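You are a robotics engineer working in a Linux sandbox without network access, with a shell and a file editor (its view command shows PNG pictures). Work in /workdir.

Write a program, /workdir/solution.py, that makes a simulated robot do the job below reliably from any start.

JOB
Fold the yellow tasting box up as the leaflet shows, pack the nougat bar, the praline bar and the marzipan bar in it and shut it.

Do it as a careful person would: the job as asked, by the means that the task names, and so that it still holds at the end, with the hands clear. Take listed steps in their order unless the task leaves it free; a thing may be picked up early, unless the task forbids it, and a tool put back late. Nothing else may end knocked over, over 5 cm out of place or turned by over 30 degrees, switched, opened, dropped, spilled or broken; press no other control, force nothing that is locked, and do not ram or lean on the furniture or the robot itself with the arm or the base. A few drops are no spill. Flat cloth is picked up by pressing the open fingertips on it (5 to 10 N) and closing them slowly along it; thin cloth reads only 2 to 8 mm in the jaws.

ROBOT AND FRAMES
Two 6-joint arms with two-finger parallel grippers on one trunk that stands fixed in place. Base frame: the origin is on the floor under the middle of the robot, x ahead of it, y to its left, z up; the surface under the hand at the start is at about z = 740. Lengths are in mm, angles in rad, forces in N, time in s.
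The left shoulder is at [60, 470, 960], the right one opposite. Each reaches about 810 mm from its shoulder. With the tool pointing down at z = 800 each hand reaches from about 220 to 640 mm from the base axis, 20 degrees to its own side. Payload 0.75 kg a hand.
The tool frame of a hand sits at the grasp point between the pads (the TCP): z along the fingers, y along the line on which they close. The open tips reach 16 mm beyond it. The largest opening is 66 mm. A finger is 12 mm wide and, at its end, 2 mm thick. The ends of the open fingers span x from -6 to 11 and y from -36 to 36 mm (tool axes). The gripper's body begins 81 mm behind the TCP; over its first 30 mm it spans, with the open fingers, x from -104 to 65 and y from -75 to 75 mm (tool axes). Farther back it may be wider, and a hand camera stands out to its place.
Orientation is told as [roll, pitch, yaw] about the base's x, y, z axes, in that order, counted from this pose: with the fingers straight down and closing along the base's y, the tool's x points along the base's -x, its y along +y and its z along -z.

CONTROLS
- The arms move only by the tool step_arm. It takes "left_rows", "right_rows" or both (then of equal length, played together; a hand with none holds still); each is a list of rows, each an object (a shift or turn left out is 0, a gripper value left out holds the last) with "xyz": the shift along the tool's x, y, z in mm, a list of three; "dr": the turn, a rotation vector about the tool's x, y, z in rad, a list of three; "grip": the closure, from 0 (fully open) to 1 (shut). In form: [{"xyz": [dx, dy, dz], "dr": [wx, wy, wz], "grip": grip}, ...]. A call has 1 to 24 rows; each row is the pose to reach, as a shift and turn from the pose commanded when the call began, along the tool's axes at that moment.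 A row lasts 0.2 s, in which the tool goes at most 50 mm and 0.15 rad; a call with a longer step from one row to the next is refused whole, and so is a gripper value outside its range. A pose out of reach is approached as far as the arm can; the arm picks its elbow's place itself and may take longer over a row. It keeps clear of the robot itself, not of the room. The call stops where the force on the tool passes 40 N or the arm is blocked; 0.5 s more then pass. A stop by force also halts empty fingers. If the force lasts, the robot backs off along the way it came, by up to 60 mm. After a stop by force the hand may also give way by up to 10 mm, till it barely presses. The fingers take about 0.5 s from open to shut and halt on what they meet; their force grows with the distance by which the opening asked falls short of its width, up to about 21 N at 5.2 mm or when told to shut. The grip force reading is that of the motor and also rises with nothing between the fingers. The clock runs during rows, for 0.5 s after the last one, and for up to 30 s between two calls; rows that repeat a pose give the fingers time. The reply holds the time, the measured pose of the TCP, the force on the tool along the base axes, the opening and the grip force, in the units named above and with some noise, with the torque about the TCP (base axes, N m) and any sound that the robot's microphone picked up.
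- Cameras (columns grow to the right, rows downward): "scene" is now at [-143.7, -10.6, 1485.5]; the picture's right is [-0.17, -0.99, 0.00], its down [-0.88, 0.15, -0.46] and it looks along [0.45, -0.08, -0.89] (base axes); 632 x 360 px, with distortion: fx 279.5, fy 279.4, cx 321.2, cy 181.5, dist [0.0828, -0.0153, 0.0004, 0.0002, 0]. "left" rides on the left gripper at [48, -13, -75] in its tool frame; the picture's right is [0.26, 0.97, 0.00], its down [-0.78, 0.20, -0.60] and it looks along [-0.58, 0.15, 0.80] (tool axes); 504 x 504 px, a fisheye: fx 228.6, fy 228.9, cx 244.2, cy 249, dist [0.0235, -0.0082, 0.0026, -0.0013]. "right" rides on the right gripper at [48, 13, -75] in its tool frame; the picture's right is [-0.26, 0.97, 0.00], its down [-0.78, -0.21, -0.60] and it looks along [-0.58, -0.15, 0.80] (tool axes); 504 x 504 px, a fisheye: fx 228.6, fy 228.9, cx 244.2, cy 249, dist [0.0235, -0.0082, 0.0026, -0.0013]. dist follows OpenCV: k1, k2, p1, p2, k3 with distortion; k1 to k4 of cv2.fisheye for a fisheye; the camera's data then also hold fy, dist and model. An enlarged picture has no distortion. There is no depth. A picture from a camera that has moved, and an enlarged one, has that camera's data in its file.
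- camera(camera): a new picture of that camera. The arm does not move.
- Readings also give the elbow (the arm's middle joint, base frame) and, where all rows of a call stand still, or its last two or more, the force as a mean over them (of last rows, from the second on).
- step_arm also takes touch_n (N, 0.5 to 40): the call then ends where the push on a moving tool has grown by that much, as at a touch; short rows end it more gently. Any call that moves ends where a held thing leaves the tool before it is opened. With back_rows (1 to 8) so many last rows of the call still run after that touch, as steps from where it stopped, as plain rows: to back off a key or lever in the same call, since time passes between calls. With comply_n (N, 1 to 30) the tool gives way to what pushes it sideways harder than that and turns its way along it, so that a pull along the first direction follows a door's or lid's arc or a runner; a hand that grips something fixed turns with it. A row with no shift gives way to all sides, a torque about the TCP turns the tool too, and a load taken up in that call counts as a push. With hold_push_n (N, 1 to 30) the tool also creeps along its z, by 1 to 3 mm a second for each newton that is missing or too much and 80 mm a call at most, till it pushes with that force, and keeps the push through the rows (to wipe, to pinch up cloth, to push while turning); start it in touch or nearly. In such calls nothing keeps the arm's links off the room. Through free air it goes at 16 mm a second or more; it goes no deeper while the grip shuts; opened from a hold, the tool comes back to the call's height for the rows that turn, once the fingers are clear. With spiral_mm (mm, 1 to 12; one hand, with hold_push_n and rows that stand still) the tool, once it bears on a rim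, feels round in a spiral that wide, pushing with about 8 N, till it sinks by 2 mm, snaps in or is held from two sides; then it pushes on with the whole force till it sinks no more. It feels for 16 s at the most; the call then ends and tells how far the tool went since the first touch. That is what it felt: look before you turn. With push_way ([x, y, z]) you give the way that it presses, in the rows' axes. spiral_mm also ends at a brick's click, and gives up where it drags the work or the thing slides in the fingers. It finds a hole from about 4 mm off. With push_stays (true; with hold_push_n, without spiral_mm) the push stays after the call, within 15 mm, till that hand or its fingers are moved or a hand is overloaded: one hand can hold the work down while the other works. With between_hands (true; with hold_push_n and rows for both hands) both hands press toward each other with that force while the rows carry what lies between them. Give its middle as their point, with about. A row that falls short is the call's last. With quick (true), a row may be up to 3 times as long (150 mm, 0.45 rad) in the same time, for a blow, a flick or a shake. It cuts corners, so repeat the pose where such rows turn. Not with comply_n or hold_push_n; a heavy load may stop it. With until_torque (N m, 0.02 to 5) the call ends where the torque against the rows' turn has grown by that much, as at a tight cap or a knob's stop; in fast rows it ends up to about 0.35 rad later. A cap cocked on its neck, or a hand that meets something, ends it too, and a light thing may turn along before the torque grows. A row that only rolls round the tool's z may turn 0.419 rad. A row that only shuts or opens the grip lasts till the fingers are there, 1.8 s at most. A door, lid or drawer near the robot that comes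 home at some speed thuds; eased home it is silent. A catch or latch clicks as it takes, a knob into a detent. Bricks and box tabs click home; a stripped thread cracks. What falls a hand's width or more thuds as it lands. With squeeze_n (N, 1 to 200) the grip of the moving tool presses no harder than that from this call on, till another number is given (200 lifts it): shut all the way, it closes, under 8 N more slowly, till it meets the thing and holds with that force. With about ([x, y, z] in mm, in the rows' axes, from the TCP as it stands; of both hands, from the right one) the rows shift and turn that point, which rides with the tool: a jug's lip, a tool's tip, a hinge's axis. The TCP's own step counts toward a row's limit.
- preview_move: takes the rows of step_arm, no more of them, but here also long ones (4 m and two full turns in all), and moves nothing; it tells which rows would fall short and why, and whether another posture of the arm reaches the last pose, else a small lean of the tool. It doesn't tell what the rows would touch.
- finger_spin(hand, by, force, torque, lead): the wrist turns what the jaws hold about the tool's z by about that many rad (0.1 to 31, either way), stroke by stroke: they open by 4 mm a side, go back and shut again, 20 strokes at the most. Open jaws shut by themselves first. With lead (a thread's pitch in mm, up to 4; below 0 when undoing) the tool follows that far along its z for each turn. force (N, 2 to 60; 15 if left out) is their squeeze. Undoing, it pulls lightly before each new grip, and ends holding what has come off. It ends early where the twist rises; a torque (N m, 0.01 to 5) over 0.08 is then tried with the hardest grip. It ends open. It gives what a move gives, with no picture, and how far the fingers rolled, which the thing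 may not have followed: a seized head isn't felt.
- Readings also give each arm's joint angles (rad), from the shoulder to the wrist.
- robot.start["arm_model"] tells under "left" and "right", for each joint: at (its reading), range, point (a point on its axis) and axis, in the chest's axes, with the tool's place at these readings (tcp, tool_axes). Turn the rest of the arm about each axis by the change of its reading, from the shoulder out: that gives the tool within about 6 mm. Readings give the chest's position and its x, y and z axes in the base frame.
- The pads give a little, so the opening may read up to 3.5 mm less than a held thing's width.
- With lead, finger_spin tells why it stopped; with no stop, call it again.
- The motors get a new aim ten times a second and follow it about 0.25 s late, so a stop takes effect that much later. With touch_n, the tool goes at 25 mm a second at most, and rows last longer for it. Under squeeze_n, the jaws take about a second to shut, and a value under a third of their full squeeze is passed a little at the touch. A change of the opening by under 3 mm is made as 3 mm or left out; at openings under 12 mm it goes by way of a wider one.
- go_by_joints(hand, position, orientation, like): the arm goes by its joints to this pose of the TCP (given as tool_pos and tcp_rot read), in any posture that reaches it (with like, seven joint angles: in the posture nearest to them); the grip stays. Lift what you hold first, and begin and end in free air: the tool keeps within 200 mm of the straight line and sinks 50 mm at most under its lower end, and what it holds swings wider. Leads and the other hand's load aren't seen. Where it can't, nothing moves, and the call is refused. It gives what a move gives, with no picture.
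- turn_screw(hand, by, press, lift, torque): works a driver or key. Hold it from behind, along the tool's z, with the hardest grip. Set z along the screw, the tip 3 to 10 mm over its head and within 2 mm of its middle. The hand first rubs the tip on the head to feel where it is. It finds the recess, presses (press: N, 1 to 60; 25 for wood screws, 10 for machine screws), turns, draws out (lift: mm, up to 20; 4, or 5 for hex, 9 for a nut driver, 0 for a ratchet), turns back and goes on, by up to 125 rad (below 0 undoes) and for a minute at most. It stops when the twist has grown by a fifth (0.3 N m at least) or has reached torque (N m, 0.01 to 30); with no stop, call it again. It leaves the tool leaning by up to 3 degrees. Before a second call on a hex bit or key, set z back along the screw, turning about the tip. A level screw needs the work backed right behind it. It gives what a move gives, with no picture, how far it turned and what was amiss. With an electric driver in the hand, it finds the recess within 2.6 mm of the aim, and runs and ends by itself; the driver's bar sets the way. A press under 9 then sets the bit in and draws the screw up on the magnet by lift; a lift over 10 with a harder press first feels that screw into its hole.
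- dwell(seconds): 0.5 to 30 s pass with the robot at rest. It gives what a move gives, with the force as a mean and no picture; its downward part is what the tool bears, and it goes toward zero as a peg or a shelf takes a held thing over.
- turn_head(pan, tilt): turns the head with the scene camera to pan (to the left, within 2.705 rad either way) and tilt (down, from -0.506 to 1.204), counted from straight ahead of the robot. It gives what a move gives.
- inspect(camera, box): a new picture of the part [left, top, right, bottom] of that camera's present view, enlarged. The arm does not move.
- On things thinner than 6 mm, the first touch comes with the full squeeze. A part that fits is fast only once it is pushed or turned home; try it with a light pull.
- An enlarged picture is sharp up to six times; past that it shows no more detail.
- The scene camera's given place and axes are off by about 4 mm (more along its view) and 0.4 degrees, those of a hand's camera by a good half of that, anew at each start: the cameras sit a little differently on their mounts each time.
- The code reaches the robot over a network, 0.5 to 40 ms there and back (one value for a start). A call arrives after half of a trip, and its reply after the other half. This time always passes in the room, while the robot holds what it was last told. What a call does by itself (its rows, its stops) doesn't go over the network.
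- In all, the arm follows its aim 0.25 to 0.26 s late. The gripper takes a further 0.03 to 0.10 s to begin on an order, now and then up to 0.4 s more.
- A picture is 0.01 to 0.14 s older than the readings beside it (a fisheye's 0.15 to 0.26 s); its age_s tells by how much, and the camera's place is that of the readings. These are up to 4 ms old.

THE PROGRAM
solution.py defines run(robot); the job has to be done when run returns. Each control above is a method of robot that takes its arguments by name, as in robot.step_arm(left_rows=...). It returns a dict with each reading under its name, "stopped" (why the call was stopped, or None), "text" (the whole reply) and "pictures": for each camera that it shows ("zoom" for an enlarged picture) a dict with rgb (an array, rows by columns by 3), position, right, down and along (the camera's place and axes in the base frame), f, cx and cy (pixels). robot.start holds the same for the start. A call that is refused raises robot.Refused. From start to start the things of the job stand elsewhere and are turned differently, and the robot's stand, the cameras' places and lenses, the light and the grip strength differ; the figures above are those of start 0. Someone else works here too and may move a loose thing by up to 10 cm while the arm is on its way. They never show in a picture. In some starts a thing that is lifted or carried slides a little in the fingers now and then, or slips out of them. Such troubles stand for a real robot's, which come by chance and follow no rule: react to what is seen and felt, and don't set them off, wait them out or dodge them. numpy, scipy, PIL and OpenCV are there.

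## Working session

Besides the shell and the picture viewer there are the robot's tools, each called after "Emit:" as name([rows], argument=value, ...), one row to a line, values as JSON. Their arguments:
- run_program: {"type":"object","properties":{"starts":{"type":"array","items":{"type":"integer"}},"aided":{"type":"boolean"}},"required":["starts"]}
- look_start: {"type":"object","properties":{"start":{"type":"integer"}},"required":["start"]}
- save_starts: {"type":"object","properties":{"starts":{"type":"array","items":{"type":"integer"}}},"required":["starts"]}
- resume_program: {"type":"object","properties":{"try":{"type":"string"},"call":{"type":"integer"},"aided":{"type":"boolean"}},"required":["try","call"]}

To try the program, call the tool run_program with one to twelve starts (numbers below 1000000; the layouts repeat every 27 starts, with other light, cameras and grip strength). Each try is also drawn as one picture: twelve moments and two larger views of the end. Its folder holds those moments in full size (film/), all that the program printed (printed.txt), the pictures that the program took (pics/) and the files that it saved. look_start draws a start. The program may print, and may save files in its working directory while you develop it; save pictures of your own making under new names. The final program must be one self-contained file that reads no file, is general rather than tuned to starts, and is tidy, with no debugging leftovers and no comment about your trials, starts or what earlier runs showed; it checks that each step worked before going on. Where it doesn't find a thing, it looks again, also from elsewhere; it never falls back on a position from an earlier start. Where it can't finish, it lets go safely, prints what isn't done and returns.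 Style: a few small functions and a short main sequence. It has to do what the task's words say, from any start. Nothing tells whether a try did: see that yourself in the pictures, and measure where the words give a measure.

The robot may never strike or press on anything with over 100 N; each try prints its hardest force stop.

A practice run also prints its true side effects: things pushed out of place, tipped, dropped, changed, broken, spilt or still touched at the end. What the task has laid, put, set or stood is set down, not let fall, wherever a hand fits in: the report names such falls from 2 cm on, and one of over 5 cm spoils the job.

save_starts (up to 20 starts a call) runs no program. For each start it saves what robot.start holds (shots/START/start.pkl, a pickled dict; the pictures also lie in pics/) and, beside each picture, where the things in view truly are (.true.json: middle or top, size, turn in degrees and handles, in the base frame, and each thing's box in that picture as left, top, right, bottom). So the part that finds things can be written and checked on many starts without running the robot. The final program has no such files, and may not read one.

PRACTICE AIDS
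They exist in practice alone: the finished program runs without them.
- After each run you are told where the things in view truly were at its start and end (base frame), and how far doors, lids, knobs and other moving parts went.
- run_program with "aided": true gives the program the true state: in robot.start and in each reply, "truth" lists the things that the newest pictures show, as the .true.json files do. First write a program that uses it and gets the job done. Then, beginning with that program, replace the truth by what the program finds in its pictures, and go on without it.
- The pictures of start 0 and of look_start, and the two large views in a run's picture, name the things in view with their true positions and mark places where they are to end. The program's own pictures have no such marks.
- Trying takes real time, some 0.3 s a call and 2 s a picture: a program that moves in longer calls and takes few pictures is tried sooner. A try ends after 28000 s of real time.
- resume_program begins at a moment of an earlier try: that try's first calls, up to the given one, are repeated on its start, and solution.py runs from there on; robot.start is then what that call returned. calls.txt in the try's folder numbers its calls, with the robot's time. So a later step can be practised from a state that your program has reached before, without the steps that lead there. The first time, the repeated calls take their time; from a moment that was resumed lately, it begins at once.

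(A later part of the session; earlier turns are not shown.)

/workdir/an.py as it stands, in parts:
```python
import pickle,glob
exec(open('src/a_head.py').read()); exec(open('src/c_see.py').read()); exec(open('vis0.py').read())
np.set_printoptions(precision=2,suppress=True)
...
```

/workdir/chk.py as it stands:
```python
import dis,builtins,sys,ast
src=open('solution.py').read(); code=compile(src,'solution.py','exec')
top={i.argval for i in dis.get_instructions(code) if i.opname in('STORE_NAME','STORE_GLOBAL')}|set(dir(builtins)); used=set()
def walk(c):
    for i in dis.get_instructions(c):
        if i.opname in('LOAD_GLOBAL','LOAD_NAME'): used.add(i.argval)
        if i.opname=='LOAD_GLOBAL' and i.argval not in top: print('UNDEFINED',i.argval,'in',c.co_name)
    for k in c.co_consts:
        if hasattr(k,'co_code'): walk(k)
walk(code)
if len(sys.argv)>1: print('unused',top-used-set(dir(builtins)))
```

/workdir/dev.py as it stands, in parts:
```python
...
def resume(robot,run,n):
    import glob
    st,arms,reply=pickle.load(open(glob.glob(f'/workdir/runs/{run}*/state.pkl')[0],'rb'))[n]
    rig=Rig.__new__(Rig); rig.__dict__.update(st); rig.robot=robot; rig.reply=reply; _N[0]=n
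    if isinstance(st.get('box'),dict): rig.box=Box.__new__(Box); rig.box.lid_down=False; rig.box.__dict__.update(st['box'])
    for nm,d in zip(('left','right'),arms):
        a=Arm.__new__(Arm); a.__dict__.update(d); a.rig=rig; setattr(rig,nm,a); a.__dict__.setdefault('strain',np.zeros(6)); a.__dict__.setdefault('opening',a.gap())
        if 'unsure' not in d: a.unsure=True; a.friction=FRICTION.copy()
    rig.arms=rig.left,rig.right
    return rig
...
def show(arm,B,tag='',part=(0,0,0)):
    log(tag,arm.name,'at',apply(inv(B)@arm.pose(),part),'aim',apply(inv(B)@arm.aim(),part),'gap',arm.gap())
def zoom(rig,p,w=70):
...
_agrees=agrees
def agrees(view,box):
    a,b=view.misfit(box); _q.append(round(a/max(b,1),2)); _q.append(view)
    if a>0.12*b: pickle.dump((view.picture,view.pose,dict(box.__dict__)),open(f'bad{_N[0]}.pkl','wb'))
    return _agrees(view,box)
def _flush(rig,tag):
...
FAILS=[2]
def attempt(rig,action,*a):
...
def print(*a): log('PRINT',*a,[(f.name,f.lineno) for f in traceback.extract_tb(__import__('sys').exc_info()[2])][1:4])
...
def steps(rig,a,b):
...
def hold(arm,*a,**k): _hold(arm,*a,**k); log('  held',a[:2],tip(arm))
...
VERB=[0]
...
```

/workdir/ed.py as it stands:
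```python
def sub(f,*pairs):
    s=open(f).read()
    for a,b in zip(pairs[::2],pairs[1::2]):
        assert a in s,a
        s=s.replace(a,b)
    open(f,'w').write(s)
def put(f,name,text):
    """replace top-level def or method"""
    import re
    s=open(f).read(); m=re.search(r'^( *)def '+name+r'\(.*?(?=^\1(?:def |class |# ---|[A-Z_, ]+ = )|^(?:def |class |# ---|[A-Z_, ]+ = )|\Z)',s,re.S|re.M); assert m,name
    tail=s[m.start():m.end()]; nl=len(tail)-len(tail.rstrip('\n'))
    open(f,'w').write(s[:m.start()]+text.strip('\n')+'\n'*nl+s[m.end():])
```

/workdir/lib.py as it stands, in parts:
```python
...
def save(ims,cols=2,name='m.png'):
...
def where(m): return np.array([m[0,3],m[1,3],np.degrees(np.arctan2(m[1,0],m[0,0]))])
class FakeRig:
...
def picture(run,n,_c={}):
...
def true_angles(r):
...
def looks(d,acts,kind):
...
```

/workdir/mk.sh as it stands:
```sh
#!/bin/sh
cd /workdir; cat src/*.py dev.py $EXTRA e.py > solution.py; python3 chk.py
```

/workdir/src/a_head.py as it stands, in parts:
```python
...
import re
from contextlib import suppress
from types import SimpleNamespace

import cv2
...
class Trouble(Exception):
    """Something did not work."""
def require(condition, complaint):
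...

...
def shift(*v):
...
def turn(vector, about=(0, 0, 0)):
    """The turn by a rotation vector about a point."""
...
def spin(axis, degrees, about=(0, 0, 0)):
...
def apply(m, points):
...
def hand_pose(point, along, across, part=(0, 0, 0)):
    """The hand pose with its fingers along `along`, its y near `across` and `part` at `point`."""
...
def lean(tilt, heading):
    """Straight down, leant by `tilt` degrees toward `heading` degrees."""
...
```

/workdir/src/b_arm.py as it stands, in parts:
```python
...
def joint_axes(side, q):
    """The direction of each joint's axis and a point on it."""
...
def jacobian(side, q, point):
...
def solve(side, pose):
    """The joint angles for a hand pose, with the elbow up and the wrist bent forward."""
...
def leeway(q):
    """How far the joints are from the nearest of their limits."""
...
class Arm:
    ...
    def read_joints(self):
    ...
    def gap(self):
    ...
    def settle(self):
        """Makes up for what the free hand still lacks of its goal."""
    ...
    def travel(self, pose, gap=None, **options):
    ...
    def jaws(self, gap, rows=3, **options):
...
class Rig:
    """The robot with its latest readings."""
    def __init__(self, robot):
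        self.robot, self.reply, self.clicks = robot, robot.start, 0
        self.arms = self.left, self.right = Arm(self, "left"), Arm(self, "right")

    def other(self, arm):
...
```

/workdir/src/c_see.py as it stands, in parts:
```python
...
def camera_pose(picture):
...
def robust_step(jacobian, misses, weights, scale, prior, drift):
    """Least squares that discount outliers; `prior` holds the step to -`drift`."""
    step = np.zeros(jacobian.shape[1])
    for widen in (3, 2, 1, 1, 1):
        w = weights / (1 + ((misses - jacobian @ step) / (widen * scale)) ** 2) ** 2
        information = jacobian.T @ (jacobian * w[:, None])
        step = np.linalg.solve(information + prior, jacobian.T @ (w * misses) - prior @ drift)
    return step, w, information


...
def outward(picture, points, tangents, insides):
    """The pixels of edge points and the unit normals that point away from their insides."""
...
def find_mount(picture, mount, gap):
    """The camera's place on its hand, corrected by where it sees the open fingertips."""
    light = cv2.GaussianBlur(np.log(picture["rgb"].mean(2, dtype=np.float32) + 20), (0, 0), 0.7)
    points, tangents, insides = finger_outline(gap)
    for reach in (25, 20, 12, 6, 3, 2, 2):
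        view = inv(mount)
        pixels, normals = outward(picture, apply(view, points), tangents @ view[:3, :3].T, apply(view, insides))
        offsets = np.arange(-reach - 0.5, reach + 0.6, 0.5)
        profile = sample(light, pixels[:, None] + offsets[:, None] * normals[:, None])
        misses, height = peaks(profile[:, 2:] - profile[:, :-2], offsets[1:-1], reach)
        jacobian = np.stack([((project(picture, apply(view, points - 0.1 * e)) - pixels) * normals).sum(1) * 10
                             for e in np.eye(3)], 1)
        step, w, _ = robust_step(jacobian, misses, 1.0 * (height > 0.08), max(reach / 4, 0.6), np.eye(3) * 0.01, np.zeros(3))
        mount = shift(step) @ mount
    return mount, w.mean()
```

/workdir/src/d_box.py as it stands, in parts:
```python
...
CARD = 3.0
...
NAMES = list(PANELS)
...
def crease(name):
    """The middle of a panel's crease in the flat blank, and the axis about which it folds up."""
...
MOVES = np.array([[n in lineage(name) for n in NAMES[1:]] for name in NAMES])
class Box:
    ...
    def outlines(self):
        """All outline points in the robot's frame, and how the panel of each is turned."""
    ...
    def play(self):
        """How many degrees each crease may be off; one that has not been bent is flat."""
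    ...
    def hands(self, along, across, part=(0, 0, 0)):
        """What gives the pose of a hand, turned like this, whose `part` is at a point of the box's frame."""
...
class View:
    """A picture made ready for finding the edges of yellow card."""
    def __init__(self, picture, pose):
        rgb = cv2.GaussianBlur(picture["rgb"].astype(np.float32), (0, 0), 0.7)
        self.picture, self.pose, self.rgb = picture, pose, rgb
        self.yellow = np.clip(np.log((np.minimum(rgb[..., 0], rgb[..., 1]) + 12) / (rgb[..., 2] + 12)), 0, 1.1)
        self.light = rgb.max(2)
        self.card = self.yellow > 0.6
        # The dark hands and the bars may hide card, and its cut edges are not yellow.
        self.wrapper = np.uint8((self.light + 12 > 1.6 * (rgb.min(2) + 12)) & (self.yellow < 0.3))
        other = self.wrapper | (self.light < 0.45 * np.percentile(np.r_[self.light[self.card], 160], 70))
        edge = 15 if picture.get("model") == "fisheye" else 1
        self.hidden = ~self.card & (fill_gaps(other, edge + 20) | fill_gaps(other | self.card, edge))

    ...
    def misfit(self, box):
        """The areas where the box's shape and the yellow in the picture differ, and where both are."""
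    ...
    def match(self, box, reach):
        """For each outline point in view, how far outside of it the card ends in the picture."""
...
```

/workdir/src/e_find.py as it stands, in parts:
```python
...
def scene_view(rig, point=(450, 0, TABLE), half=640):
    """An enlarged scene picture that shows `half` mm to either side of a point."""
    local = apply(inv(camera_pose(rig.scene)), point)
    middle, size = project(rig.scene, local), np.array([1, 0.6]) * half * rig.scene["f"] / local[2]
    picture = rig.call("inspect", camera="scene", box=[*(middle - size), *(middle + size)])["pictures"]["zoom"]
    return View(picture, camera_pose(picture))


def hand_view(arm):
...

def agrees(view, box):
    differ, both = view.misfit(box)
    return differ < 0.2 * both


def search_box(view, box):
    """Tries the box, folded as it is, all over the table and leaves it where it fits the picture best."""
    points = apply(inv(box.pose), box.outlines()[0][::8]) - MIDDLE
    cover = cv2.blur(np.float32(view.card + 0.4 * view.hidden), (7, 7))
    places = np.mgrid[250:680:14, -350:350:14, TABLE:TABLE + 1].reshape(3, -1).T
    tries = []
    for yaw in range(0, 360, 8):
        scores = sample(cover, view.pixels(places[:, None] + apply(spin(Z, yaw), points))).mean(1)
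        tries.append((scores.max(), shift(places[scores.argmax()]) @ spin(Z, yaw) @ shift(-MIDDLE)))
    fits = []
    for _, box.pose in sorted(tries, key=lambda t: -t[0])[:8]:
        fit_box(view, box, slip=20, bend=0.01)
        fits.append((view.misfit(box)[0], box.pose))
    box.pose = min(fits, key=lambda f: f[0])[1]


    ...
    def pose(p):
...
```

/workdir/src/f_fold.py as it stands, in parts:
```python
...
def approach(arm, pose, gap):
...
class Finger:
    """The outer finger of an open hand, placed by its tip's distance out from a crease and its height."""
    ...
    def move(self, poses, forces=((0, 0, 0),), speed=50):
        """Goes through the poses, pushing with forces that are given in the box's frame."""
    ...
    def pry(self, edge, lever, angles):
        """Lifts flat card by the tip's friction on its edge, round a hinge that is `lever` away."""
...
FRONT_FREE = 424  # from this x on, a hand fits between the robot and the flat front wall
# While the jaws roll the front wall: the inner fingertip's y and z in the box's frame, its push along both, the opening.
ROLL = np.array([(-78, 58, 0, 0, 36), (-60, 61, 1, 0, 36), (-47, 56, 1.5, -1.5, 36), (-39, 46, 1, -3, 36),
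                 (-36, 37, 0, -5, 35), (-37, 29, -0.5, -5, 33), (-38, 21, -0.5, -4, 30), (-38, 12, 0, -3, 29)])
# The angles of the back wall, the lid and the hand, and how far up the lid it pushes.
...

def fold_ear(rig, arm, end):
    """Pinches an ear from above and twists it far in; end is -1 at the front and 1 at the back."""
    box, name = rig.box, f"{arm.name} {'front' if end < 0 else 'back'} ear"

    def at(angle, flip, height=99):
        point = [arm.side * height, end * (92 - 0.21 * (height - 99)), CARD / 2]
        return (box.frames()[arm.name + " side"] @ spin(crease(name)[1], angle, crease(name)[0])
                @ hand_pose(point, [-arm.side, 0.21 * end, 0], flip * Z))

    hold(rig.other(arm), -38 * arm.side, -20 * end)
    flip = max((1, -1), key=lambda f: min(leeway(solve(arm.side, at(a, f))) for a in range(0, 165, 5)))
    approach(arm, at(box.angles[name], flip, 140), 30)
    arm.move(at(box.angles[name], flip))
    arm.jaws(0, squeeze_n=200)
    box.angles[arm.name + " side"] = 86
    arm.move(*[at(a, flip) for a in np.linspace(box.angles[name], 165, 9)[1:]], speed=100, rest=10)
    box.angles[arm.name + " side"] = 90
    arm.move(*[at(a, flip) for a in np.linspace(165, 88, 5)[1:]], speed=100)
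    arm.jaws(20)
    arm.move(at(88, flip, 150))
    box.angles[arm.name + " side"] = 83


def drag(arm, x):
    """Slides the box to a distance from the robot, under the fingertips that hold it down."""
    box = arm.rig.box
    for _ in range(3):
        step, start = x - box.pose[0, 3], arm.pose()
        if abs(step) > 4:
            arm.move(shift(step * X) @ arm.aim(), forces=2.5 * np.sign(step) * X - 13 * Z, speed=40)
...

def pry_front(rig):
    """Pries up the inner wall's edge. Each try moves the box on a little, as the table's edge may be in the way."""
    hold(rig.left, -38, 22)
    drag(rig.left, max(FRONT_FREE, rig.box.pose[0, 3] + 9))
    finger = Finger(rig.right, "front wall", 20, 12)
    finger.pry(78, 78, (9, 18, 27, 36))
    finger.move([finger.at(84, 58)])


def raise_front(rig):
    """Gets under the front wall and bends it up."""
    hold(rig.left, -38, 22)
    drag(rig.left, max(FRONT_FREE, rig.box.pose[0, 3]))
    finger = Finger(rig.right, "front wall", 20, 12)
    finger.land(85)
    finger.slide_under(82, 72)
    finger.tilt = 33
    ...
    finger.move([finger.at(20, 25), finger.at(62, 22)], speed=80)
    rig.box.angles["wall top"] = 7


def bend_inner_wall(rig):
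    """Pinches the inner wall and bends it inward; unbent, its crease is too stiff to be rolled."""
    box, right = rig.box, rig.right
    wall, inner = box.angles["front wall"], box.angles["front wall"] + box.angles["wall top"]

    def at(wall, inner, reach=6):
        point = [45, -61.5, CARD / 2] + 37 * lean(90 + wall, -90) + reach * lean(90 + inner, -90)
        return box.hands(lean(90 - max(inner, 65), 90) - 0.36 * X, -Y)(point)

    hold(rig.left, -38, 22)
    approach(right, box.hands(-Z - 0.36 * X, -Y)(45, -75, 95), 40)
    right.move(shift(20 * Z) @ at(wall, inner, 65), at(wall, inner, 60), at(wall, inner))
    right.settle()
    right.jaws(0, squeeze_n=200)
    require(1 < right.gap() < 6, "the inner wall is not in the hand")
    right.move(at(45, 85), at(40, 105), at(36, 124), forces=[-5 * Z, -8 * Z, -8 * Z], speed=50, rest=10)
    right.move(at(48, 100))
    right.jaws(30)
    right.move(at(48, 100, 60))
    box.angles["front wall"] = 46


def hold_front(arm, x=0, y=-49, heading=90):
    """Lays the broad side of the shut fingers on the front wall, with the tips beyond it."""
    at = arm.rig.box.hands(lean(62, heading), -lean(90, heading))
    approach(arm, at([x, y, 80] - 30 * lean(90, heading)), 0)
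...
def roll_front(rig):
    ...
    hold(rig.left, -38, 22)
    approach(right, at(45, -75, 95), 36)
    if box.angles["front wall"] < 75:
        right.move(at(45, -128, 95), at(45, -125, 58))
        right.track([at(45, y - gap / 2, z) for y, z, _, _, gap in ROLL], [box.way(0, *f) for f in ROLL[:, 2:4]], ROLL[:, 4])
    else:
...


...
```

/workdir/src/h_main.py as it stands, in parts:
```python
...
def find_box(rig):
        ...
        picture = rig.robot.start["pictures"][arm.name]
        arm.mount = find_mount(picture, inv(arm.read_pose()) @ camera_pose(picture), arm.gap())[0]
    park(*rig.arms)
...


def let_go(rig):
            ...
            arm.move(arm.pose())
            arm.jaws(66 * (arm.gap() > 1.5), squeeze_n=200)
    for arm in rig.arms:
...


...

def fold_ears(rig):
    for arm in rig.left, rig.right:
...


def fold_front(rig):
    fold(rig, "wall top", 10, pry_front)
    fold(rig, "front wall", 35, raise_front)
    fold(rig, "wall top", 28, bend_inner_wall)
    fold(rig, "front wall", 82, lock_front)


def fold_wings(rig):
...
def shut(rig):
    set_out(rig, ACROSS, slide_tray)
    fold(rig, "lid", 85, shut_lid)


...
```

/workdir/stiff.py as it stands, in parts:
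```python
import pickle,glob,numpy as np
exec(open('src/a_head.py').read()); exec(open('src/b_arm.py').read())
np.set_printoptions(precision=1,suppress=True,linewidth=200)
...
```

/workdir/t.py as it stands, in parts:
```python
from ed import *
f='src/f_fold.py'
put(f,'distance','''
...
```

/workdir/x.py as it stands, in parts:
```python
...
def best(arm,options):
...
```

```bash
cd /workdir
python3 - <<'E'
from ed import *
sub('src/a_head.py','from contextlib import suppress\n','from contextlib import suppress\nfrom itertools import product\n')
put('src/d_box.py','fit_box','''
def fit_box(view, box, arm=None, slip=4.0, bend=0.01, rise=0.01, reaches=(20, 12, 8, 5, 3, 3)):
    """Refines the box's pose and angles, and the errors of the arm that bears the camera.

    `slip` tells in mm how far the box may have slid, `rise` how far the camera's height may be off,
    and `bend` in degrees how far each crease may be off.
    """
    spread = np.r_[slip, slip, rise, np.radians(slip / 3), np.radians(np.broadcast_to(bend, len(NAMES) - 1)), [0.015] * 6]
    prior, total = np.diag(4 / spread ** 2), np.zeros(len(spread))
    for reach in reaches:
        m, frames = view.match(box, reach), box.frames()
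        axes = [Z] + [frames[n][:3, :3] @ crease(n)[1] for n in NAMES[1:]]
        pivots = [box.pose[:3, 3]] + [apply(frames[n], crease(n)[0]) for n in NAMES[1:]]
        joints, points = joint_axes(arm.side, arm.read_joints() + arm.error) if arm else np.zeros((2, 6, 3))
        turns = (np.cross(np.r_[axes, -joints], m.points[:, None] - np.r_[pivots, points]) * m.slopes[:, None]).sum(2)
        turns[:, 1:-6] *= MOVES[m.panels] - box.lid_down * MOVES[NAMES.index("back wall")] * 1
        step, _ = robust_step(np.c_[m.slopes, turns], m.misses, 1.0 * m.found, max(reach / 3, 0.8),
                              prior * max(1, reach / 4) ** 2, total)
        total += step
        box.pose = shift(*step[:2], 0) @ turn(Z * step[3], box.pose[:3, 3]) @ box.pose
        for name, change in zip(NAMES[1:], np.degrees(step[4:-6])):
            box.angles[name] += change
        if arm:
            arm.error = arm.error + step[-6:]
        view.pose = arm.pose() @ arm.mount if arm else shift(-step[2] * Z) @ view.pose
''')
sub('src/c_see.py','''        information = jacobian.T @ (jacobian * w[:, None])
        step = np.linalg.solve(information + prior, jacobian.T @ (w * misses) - prior @ drift)
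    return step, w, information''','''        step = np.linalg.solve(jacobian.T @ (jacobian * w[:, None]) + prior, jacobian.T @ (w * misses) - prior @ drift)
    return step''','step, w, _ = robust_step(','step = robust_step(','    return mount, w.mean()','    return mount')
sub('src/d_box.py','''step, _ = robust_step(np.c_[m.slopes, turns], m.misses, 1.0 * m.found, max(reach / 3, 0.8),
                              prior''','''step = robust_step(np.c_[m.slopes, turns], m.misses, 1.0 * m.found, max(reach / 3, 0.8),
                           prior''')
sub('src/h_main.py','arm.gap())[0]','arm.gap())')
sub('src/b_arm.py','''        self.arms = self.left''','''        self.box, self.scene, self.lift = None, None, 0.0  # lift: how much higher the scene camera is than told
        self.arms = self.left''')
sub('src/e_find.py','return View(picture, camera_pose(picture))','return View(picture, shift(rig.lift * Z) @ camera_pose(picture))',
'''def agrees(view, box):
    differ, both = view.misfit(box)
    return differ < 0.2 * both''','''def agrees(view, box, share=0.2):
    differ, both = view.misfit(box)
    return differ < share * both''',
'''    tries = []
    for yaw''','''    tries = [(1, box.pose)]
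    for yaw''','fit_box(view, box, slip=20, bend=0.01)','fit_box(view, box, slip=20)')
put('src/e_find.py','measure','''
def measure(view, box, ranges):
    """Tries the named creases at all the given angles and leaves them where they fit the picture best."""
    moving = MOVES[:, [NAMES.index(name) - 1 for name in ranges]].any(1)
    expected = np.array([box.angles[name] for name in ranges])

    def cost(angles):
        box.angles.update(zip(ranges, angles))
        m = view.match(box, view.blur + 1)
        own, good = moving[m.panels] & ~m.covered, m.found & (np.abs(m.misses) < view.blur)
        return (view.misfit(box)[0] / 12 - (own & good).sum() + 0.3 * (own & ~good).sum()
                + 0.05 * np.abs(angles - expected).sum())

    box.angles.update(zip(ranges, min(product(*ranges.values()), key=cost)))
''')
put('src/e_find.py','survey','''
def survey(rig, ranges=None):
    """Finds the box with the scene camera and measures the named creases. The flat blank tells the camera's height."""
    box = rig.box
    for share in 0.09, 0.2:
        points = box.outlines()[0]
        view = scene_view(rig, (points.min(0) + points.max(0)) / 2 - 15 * X, 320)
        height = view.pose[2, 3]
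        fit_box(view, box, slip=10, rise=6 if max(box.angles.values()) < 1 else 0.01)
        if ranges:
            measure(view, box, ranges)
        fit_box(view, box, bend=box.play(), reaches=(5, 3, 3))
        if agrees(view, box, share):
            rig.lift += view.pose[2, 3] - height
            return
        search_box(scene_view(rig), box)
    raise Trouble("the box is not found")
''')
put('src/e_find.py','look','''
def look(arm, slip=4.0, ranges=None):
    """Corrects the hand's place against the box by the hand's own camera, and measures the named creases."""
    box, view = arm.rig.box, hand_view(arm)
    before = arm.error, box.pose, dict(box.angles)
    if ranges:
        fit_box(view, box, arm, slip)
        measure(view, box, ranges)
        arm.error, box.pose = before[:2]
        view.pose = arm.pose() @ arm.mount
    fit_box(view, box, arm, slip, box.play(), reaches=(30, 20, 12, 8, 5, 3, 3))
    if not agrees(view, box):
        arm.error, box.pose, box.angles = before
        raise Trouble("the box is not as it was")
''')
sub('src/d_box.py','''        edge = 15 if picture.get("model") == "fisheye" else 1
''','''        edge, self.blur = (15, 4) if picture.get("model") == "fisheye" else (1, 2)
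''')
put('src/f_fold.py','fold_ear','''
def fold_ear(rig, arm, end):
    """Pinches an ear from above and twists it far in; end is -1 at the front and 1 at the back."""
    box, side, name = rig.box, arm.name + " side", f"{arm.name} {'front' if end < 0 else 'back'} ear"

    def at(angle, flip, height=99):
        point = [arm.side * height, end * (92 - 0.21 * (height - 99)), CARD / 2]
        return (box.frames()[side] @ spin(crease(name)[1], angle, crease(name)[0])
                @ hand_pose(point, [-arm.side, 0.21 * end, 0], flip * Z))

    def twists(first, last, flip):
        return [a for a in np.linspace(first, last, 40) if leeway(solve(arm.side, at(a, flip)) - arm.error) > 0.05]

    hold(rig.other(arm), -38 * arm.side, -20 * end)
    flip = max((1, -1), key=lambda f: len(twists(0, 165, f)))
    require(len(twists(0, 165, flip)) > 35, f"the {name} is out of reach")
    angles = twists(box.angles[name], 165, flip)
    approach(arm, at(angles[0], flip, 140), 30)
    arm.move(at(angles[0], flip))
    arm.jaws(0, squeeze_n=200)
    require(1 < arm.gap() < 6, f"the {name} is not in the hand")
    box.angles.update({side: 86, name: 84})
    arm.move(*[at(a, flip) for a in np.linspace(angles[0], angles[-1], 9)[1:]], speed=100, rest=10)
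    box.angles[side] = 90
    arm.move(*[at(a, flip) for a in np.linspace(angles[-1], 88, 5)[1:]], speed=100)
    arm.jaws(20)
    arm.move(at(88, flip, 150))
    box.angles[side] = 83
''')
put('src/f_fold.py','pry_front','''
def pry_front(rig):
    """Pries up the inner wall's edge. If the table's edge is in the finger's way, the box is moved on a little."""
    hold(rig.left, -38, 22)
    drag(rig.left, max(FRONT_FREE, rig.box.pose[0, 3]))
    finger = Finger(rig.right, "front wall", 20, 12)
    try:
        finger.pry(78, 78, (9, 18, 27, 36))
    except Trouble:
        drag(rig.left, rig.box.pose[0, 3] + 12)
        raise
    finger.move([finger.at(84, 58)])
    rig.box.angles.update({"front wall": 9, "wall top": 7})
''')
sub('src/f_fold.py','''    rig.box.angles["wall top"] = 7

''','''    rig.box.angles.update({"front wall": 48, "wall top": 7})


def face_front(rig, name, most):
    """Measures the front wall and another crease from above, where the right hand's camera sees them edge-on."""
    rig.right.travel(rig.box.hands(-Z - 0.36 * X, -Y)(45, -75, 95), 40, rest=1)
    look(rig.right, ranges={"front wall": range(20, 95, 5), name: range(0, most, 8)})

''')
put('src/f_fold.py','bend_inner_wall','''
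def bend_inner_wall(rig):
    """Pinches the inner wall and bends it inward; unbent, its crease is too stiff to be rolled."""
    box, right = rig.box, rig.right

    def at(wall, inner, reach=6):
        point = [45, -61.5, CARD / 2] + 37 * lean(90 + wall, -90) + reach * lean(90 + inner, -90)
        return box.hands(lean(90 - max(inner, 65), 90) - 0.36 * X, -Y)(point)

    hold(rig.left, -38, 22)
    face_front(rig, "wall top", 70)
    if box.angles["wall top"] < 30:
        angles = box.angles["front wall"], box.angles["front wall"] + box.angles["wall top"]
        right.move(shift(20 * Z) @ at(*angles, 65), at(*angles, 60), at(*angles))
        right.settle()
        right.jaws(0, squeeze_n=200)
        require(1 < right.gap() < 6, "the inner wall is not in the hand")
        right.move(at(45, 85), at(40, 105), at(36, 124), forces=[-5 * Z, -8 * Z, -8 * Z], speed=50, rest=10)
        right.move(at(48, 100))
        right.jaws(30)
        right.move(at(48, 100, 60))
        box.angles.update({"front wall": 43, "wall top": 49})
        face_front(rig, "wall top", 70)
    require(box.angles["wall top"] >= 30, "the inner wall does not stay bent")
''')
sub('src/f_fold.py','''    approach(right, at(45, -75, 95), 36)
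    if box''','''    face_front(rig, "inner wall", 125)
    if box''','''at(45, -125, 58))''','''at(45, -125, 58), gaps=36)''',
'''ROLL = np.array([(-78, 58, 0, 0, 36), (-60, 61, 1, 0, 36), (-47, 56, 1.5, -1.5, 36), (-39, 46, 1, -3, 36),
                 (-36, 37, 0, -5, 35), (-37, 29, -0.5, -5, 33), (-38, 21, -0.5, -4, 30), (-38, 12, 0, -3, 29)])''',
'''ROLL = np.array([(-78, 59, 0, 0, 36), (-60, 62, 0.6, 0, 36), (-47, 57, 1, -1.5, 36), (-40, 47, 0.5, -3, 36),
                 (-37, 37, -0.3, -5, 35), (-38, 29, -0.7, -5, 33), (-38, 21, -0.5, -4, 30), (-38, 12, 0, -3, 29)])''')
sub('src/h_main.py','arm.jaws(66 * (arm.gap() > 1.5), squeeze_n=200)','arm.jaws((arm.gap() + 26) * (arm.gap() > 1.5), squeeze_n=200)')
put('src/h_main.py','fold','''
def persist(rig, action, *arguments, ranges=None, done=lambda: True):
    """Repeats an action until it has run through and the box, measured anew, shows it done."""
    for _ in range(4):
        finished = attempt(rig, action, *arguments)
        survey(rig, ranges)
        if finished and done():
            return
    raise Trouble(f"{action.__name__} has failed four times")


def fold(rig, name, least, action, *arguments):
    """Persists until a crease stays folded by at least so many degrees."""
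    persist(rig, action, *arguments, ranges={name: range(0, 116, 3)}, done=lambda: rig.box.angles[name] >= least)
''')
put('src/h_main.py','fold_front','''
def fold_front(rig):
    fold(rig, "front wall", 4, pry_front)
    fold(rig, "front wall", 30, raise_front)
    persist(rig, bend_inner_wall)
    persist(rig, lock_front)
''')
sub('src/h_main.py','''    fold(rig, "lid", 85, shut_lid)''','''    persist(rig, shut_lid, ranges={"back wall": range(40, 91, 5), "lid": range(15, 101, 5)},
            done=lambda: rig.box.angles["lid"] >= 85)''')
sub('dev.py','''def agrees(view,box):''','''def agrees(view,box,*k):''','_agrees(view,box)','_agrees(view,box,*k)')
E
cat > e.py <<'E'
def experiment(robot):
    VERB[0]=1; FAILS[0]=7; steps(Rig(robot),0,9)
E
./mk.sh; W=300 ./last.sh 088 200 252 | grep -E "pry_front|raise_front" | cut -c1-330
```

```text
#202 pry_front | look l [0,0,0] 0.02 408,6,-94 | held (-38, 22) [-41,22,4] | look r [1,2,0] 0.01 430,13,-94 (86,1)/(84,1) (78,1)/(78,-3) (78,2)/(78,5) (49,47)/(62,46) (85,53)/(84,58) | survey 0.02 430,12,-93
#223 raise_front | look l [0,0,0] 0.01 430,12,-93 WT=21 | held (-38, 22) [-40,22,5] | look r [-2,1,0] 0.01 431,12,-93 (77,1)/(72,2) (-0,26)/(-2,28) | peek 433,14,-93 FW=92/-0 LFE=101/83 RFE=106/86 (63,17)/(62,22) | peek NEAR 7 rail-finger 234 | survey 0.03 433,12,-93 LFE=84 RFE=84 WT=22/7
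#216 pry_front | look l [0,-1,-1] 0.01 401,1,-95 d(8,-2,1) | held (-38, 22) [-41,21,1] | look r [3,2,1] 0.01 422,9,-95 d(7,-1,-1) (85,2)/(84,1) (78,2)/(78,-3) (78,3)/(78,5) (35,42)/(62,46) (85,50)/(84,58) | survey 0.03 423,8,-94 d(9,-3,0)
#237 raise_front | look l [0,-1,0] 0.01 423,8,-94 d(8,-2,1) WT=14 | held (-38, 22) [-42,23,1] | look r [2,0,-1] 0.01 422,11,-95 d(9,-1,-0) (75,2)/(72,2) (-1,27)/(-2,28) | peek 422,12,-94 d(9,-2,-1) FW=92/-0 LFE=101/85 RFE=105/85 (63,12)/(62,22) | peek NEAR 8 rail-finger 246
#217 pry_front | look l [0,0,0] 0.01 405,-14,-86 d(-2,7,-1) | held (-38, 22) [-39,24,7] | look r [1,1,-2] 0.01 429,-11,-86 d(-5,6,-0) (85,1)/(85,1) (78,1)/(78,-3) (77,1)/(78,5) (44,44)/(62,46) (85,55)/(84,58) | survey 0.02 431,-11,-84 d(-4,9,0)
#234 pry_front | look l [0,1,0] 0.01 431,-11,-84 d(-2,8,-1) WT=5 | held (-38, 22) [-39,23,7] | look r [0,1,0] 0.02 443,-8,-84 d(-5,7,0) (85,1)/(84,1) (77,1)/(78,-3) (76,2)/(78,5) (50,39)/(62,46) (85,54)/(84,58) | survey 0.02 444,-9,-83 d(-4,9,-0)
#251 raise_front
#217 pry_front | look l [0,-1,-1] 0.02 401,8,-91 | held (-38, 22) [-40,24,4] | look r [2,2,0] 0.02 428,15,-91 (85,1)/(84,1) (77,1)/(78,-3) (76,2)/(78,5) (39,47)/(62,46) (85,51)/(84,58) | survey 0.04 429,14,-90
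#234 raise_front | look l [0,0,-1] 0.02 429,14,-90 WT=13 | held (-38, 22) [-40,22,3] | look r [2,-1,0] 0.02 428,17,-90 (75,1)/(72,2) (-1,24)/(-2,28) | peek 429,18,-90 FW=92/-0 LFE=102/87 RFE=100/86 (63,16)/(62,22) | peek NEAR 9 rail-finger 245 | survey 0.05 429,18,-90 LFE=85 RFE=84 WT=16/7
#216 pry_front | look l [-1,-1,0] 0.01 403,-2,-87 | held (-38, 22) [-39,22,5] | look r [2,0,-2] 0.01 424,3,-87 (84,0)/(85,1) (78,0)/(78,-3) (77,1)/(78,5) (41,44)/(62,46) (85,54)/(84,58) | survey 0.02 426,2,-86
#233 pry_front | look l [0,0,0] 0.01 426,2,-86 WT=5 | held (-38, 22) [-39,22,5] | look r [2,-1,0] 0.01 435,8,-87 (84,0)/(84,1) (78,-0)/(78,-3) (77,1)/(78,5) (46,39)/(62,46) (86,54)/(84,58) | survey 0.02 436,7,-86
#250 raise_front | look l [0,-1,0] 0.01 436,7,-86 FW=11/0 WT=7/26
```

```bash
cd /workdir && python3 - <<'E'
from ed import *
sub('src/f_fold.py','''    rig.box.angles.update({"front wall": 9, "wall top": 7})
''','','{"front wall": 48, "wall top": 7}','{"front wall": 48, "wall top": 14}')
sub('src/h_main.py','fold(rig, "front wall", 4, pry_front)','fold(rig, "wall top", 10, pry_front)')
sub('dev.py',"rig=Rig.__new__(Rig); rig.__dict__","rig=Rig.__new__(Rig); rig.lift=0; rig.__dict__")
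E
./mk.sh; cat > t8.py <<'E'
from lib import *
# offline test of survey/look with ranges
for d in sorted(glob.glob('runs/088*')):
    run=d[5:]
    for n,a in list(looks(d,('shove',),'survey'))[-1:]:
        r=FakeRig(run,n); r.lift=0; P=picture(run,n)
        scene_view=lambda rig,*a: View(P,shift(rig.lift*Z)@camera_pose(P))
        survey(r); l=r.lift; survey(r); print(run,n,round(l,1),round(r.lift,1),where(r.box.pose))
    for n,a in list(looks(d,('bend_inner_wall','lock_front'),'look r'))[:4]:
        r=FakeRig(run,-n); P=picture(run,n); T=true_angles(FakeRig(run,n))
        hand_view=lambda arm: View(P,arm.pose()@arm.mount)
        r.box.angles.update({'front wall':46,'wall top':49 if T.get('wall top',0)>30 else 14})
        t=time.time()
        try: look(r.right,ranges={"front wall": range(20, 95, 5), **({"wall top": range(0, 70, 8)} if 'bend' in a else {"inner wall":range(0,125,8)})})
        except Trouble as e: print(e)
        K='front wall','wall top','inner wall'; print('  ',n,a[:4],[round(T.get(k,-1)) for k in K],[round(r.box.angles[k]) for k in K],round(time.time()-t,1))
E
python3 t8.py
```

```text
Traceback (most recent call last):
  File "/workdir/t8.py", line 8, in <module>
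    survey(r); l=r.lift; survey(r); print(run,n,round(l,1),round(r.lift,1),where(r.box.pose))
    ~~~~~~^^^
  File "/workdir/src/e_find.py", line 67, in survey
    view = scene_view(rig, (points.min(0) + points.max(0)) / 2 - 15 * X, 320)
  File "/workdir/src/e_find.py", line 18, in scene_view
    picture = rig.call("inspect", camera="scene", box=[*(middle - size), *(middle + size)])["pictures"]["zoom"]
              ^^^^^^^^
AttributeError: 'FakeRig' object has no attribute 'call'
```

```bash
cd /workdir && sed -i 's/^from lib import \*/from lib import *\nimport lib/; s/        scene_view=/        lib.scene_view=/; s/        hand_view=/        lib.hand_view=/' t8.py && python3 t8.py
```

```text
088_start0 62 -0.1 -0.2 [400.5  -0.4 -90.8]
   247 bend [48, 22, 1] [47, 25, 0] 0.9
   262 bend [33, 50, 1] [35, 49, 0] 0.8
   282 bend [31, 54, 1] [35, 50, 0] 0.9
   302 bend [29, 58, 2] [30, 64, 0] 0.9
088_start1 77 -9.9 -10.4 [396.2  -3.4 -92.8]
   259 bend [48, 16, 2] [50, 13, 0] 0.9
   274 bend [31, 50, 2] [33, 50, 0] 0.8
   294 bend [32, 54, 2] [32, 56, 0] 0.8
   314 bend [28, 57, 2] [30, 58, 0] 0.9
088_start2 78 2.2 2.3 [398.3   1.6 -88.9]
   273 bend [47, 8, 1] [48, 9, 0] 0.9
   292 bend [37, 7, 1] [38, 7, 0] 0.9
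   308 lock [46, 47, 1] [44, 53, 124] 1.5
   332 lock [53, 47, 20] [50, 50, 25] 1.4
088_start3 77 -0.9 -0.9 [398.6   0.5 -88.4]
   258 bend [48, 16, 1] [51, 13, 0] 0.8
   273 bend [38, 50, 2] [48, 64, 0] 0.9
   288 bend [38, 50, 2] [47, 71, 0] 0.9
   303 bend [39, 52, 1] [46, 40, 0] 0.9
088_start5 77 -2.2 -2.4 [402.   -0.9 -86.6]
   274 bend [47, 8, 1] [48, 8, 0] 0.8
   289 bend [42, 48, 1] [44, 48, 0] 0.9
   304 bend [42, 48, 1] [44, 48, 0] 0.9
   319 bend [42, 49, 1] [45, 40, 0] 0.9
088_start6 68 9.1 9.7 [414.9  -9.2 -76.9]
```

```bash
cd /workdir && cat > t9.py <<'E'
from lib import *
save([picture('088_start2',308)['rgb'],picture('088_start3',273)['rgb'],picture('088_start2',304)['rgb']],3)
E
python3 t9.py
```

```text
(no output)
```

View /workdir/m.png

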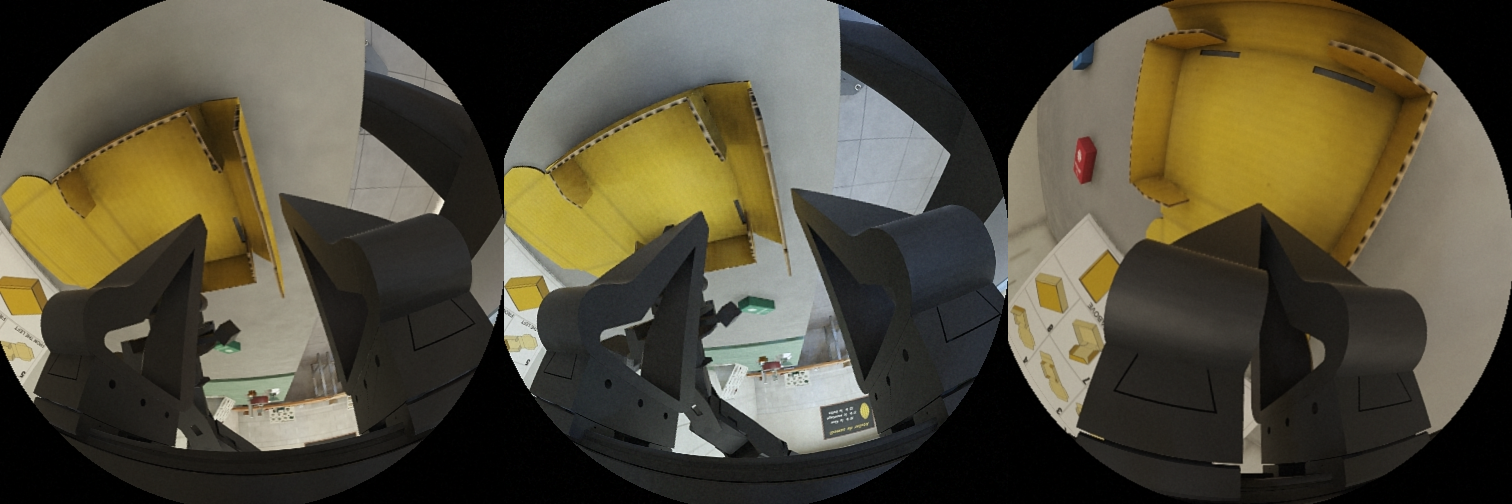

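```bash
cd /workdir && sed -i 's/range(20, 95, 5)/range(20, 95, 2)/' t8.py src/f_fold.py && python3 t8.py | grep -v 088
```

```text
   247 bend [48, 22, 1] [47, 25, 0] 2.1
   262 bend [33, 50, 1] [38, 45, 0] 2.2
   282 bend [31, 54, 1] [35, 50, 0] 2.1
   302 bend [29, 58, 2] [42, 42, 0] 2.2
   259 bend [48, 16, 2] [46, 22, 0] 2.1
   274 bend [31, 50, 2] [33, 50, 0] 2.1
   294 bend [32, 54, 2] [36, 51, 0] 2.1
   314 bend [28, 57, 2] [30, 58, 0] 2.1
   273 bend [47, 8, 1] [48, 9, 0] 2.1
   292 bend [37, 7, 1] [38, 8, 0] 2.2
   308 lock [46, 47, 1] [47, 48, 0] 3.7
   332 lock [53, 47, 20] [49, 46, 29] 3.8
   258 bend [48, 16, 1] [48, 18, 0] 2.2
   273 bend [38, 50, 2] [42, 48, 0] 2.2
   288 bend [38, 50, 2] [41, 48, 0] 2.2
   303 bend [39, 52, 1] [52, 63, 0] 2.1
   274 bend [47, 8, 1] [48, 8, 0] 2.1
   289 bend [42, 48, 1] [43, 48, 0] 2.1
   304 bend [42, 48, 1] [52, 59, 0] 2.1
   319 bend [42, 49, 1] [45, 40, 0] 2.1
```

```bash
cd /workdir && ./mk.sh
```

```text
(no output)
```

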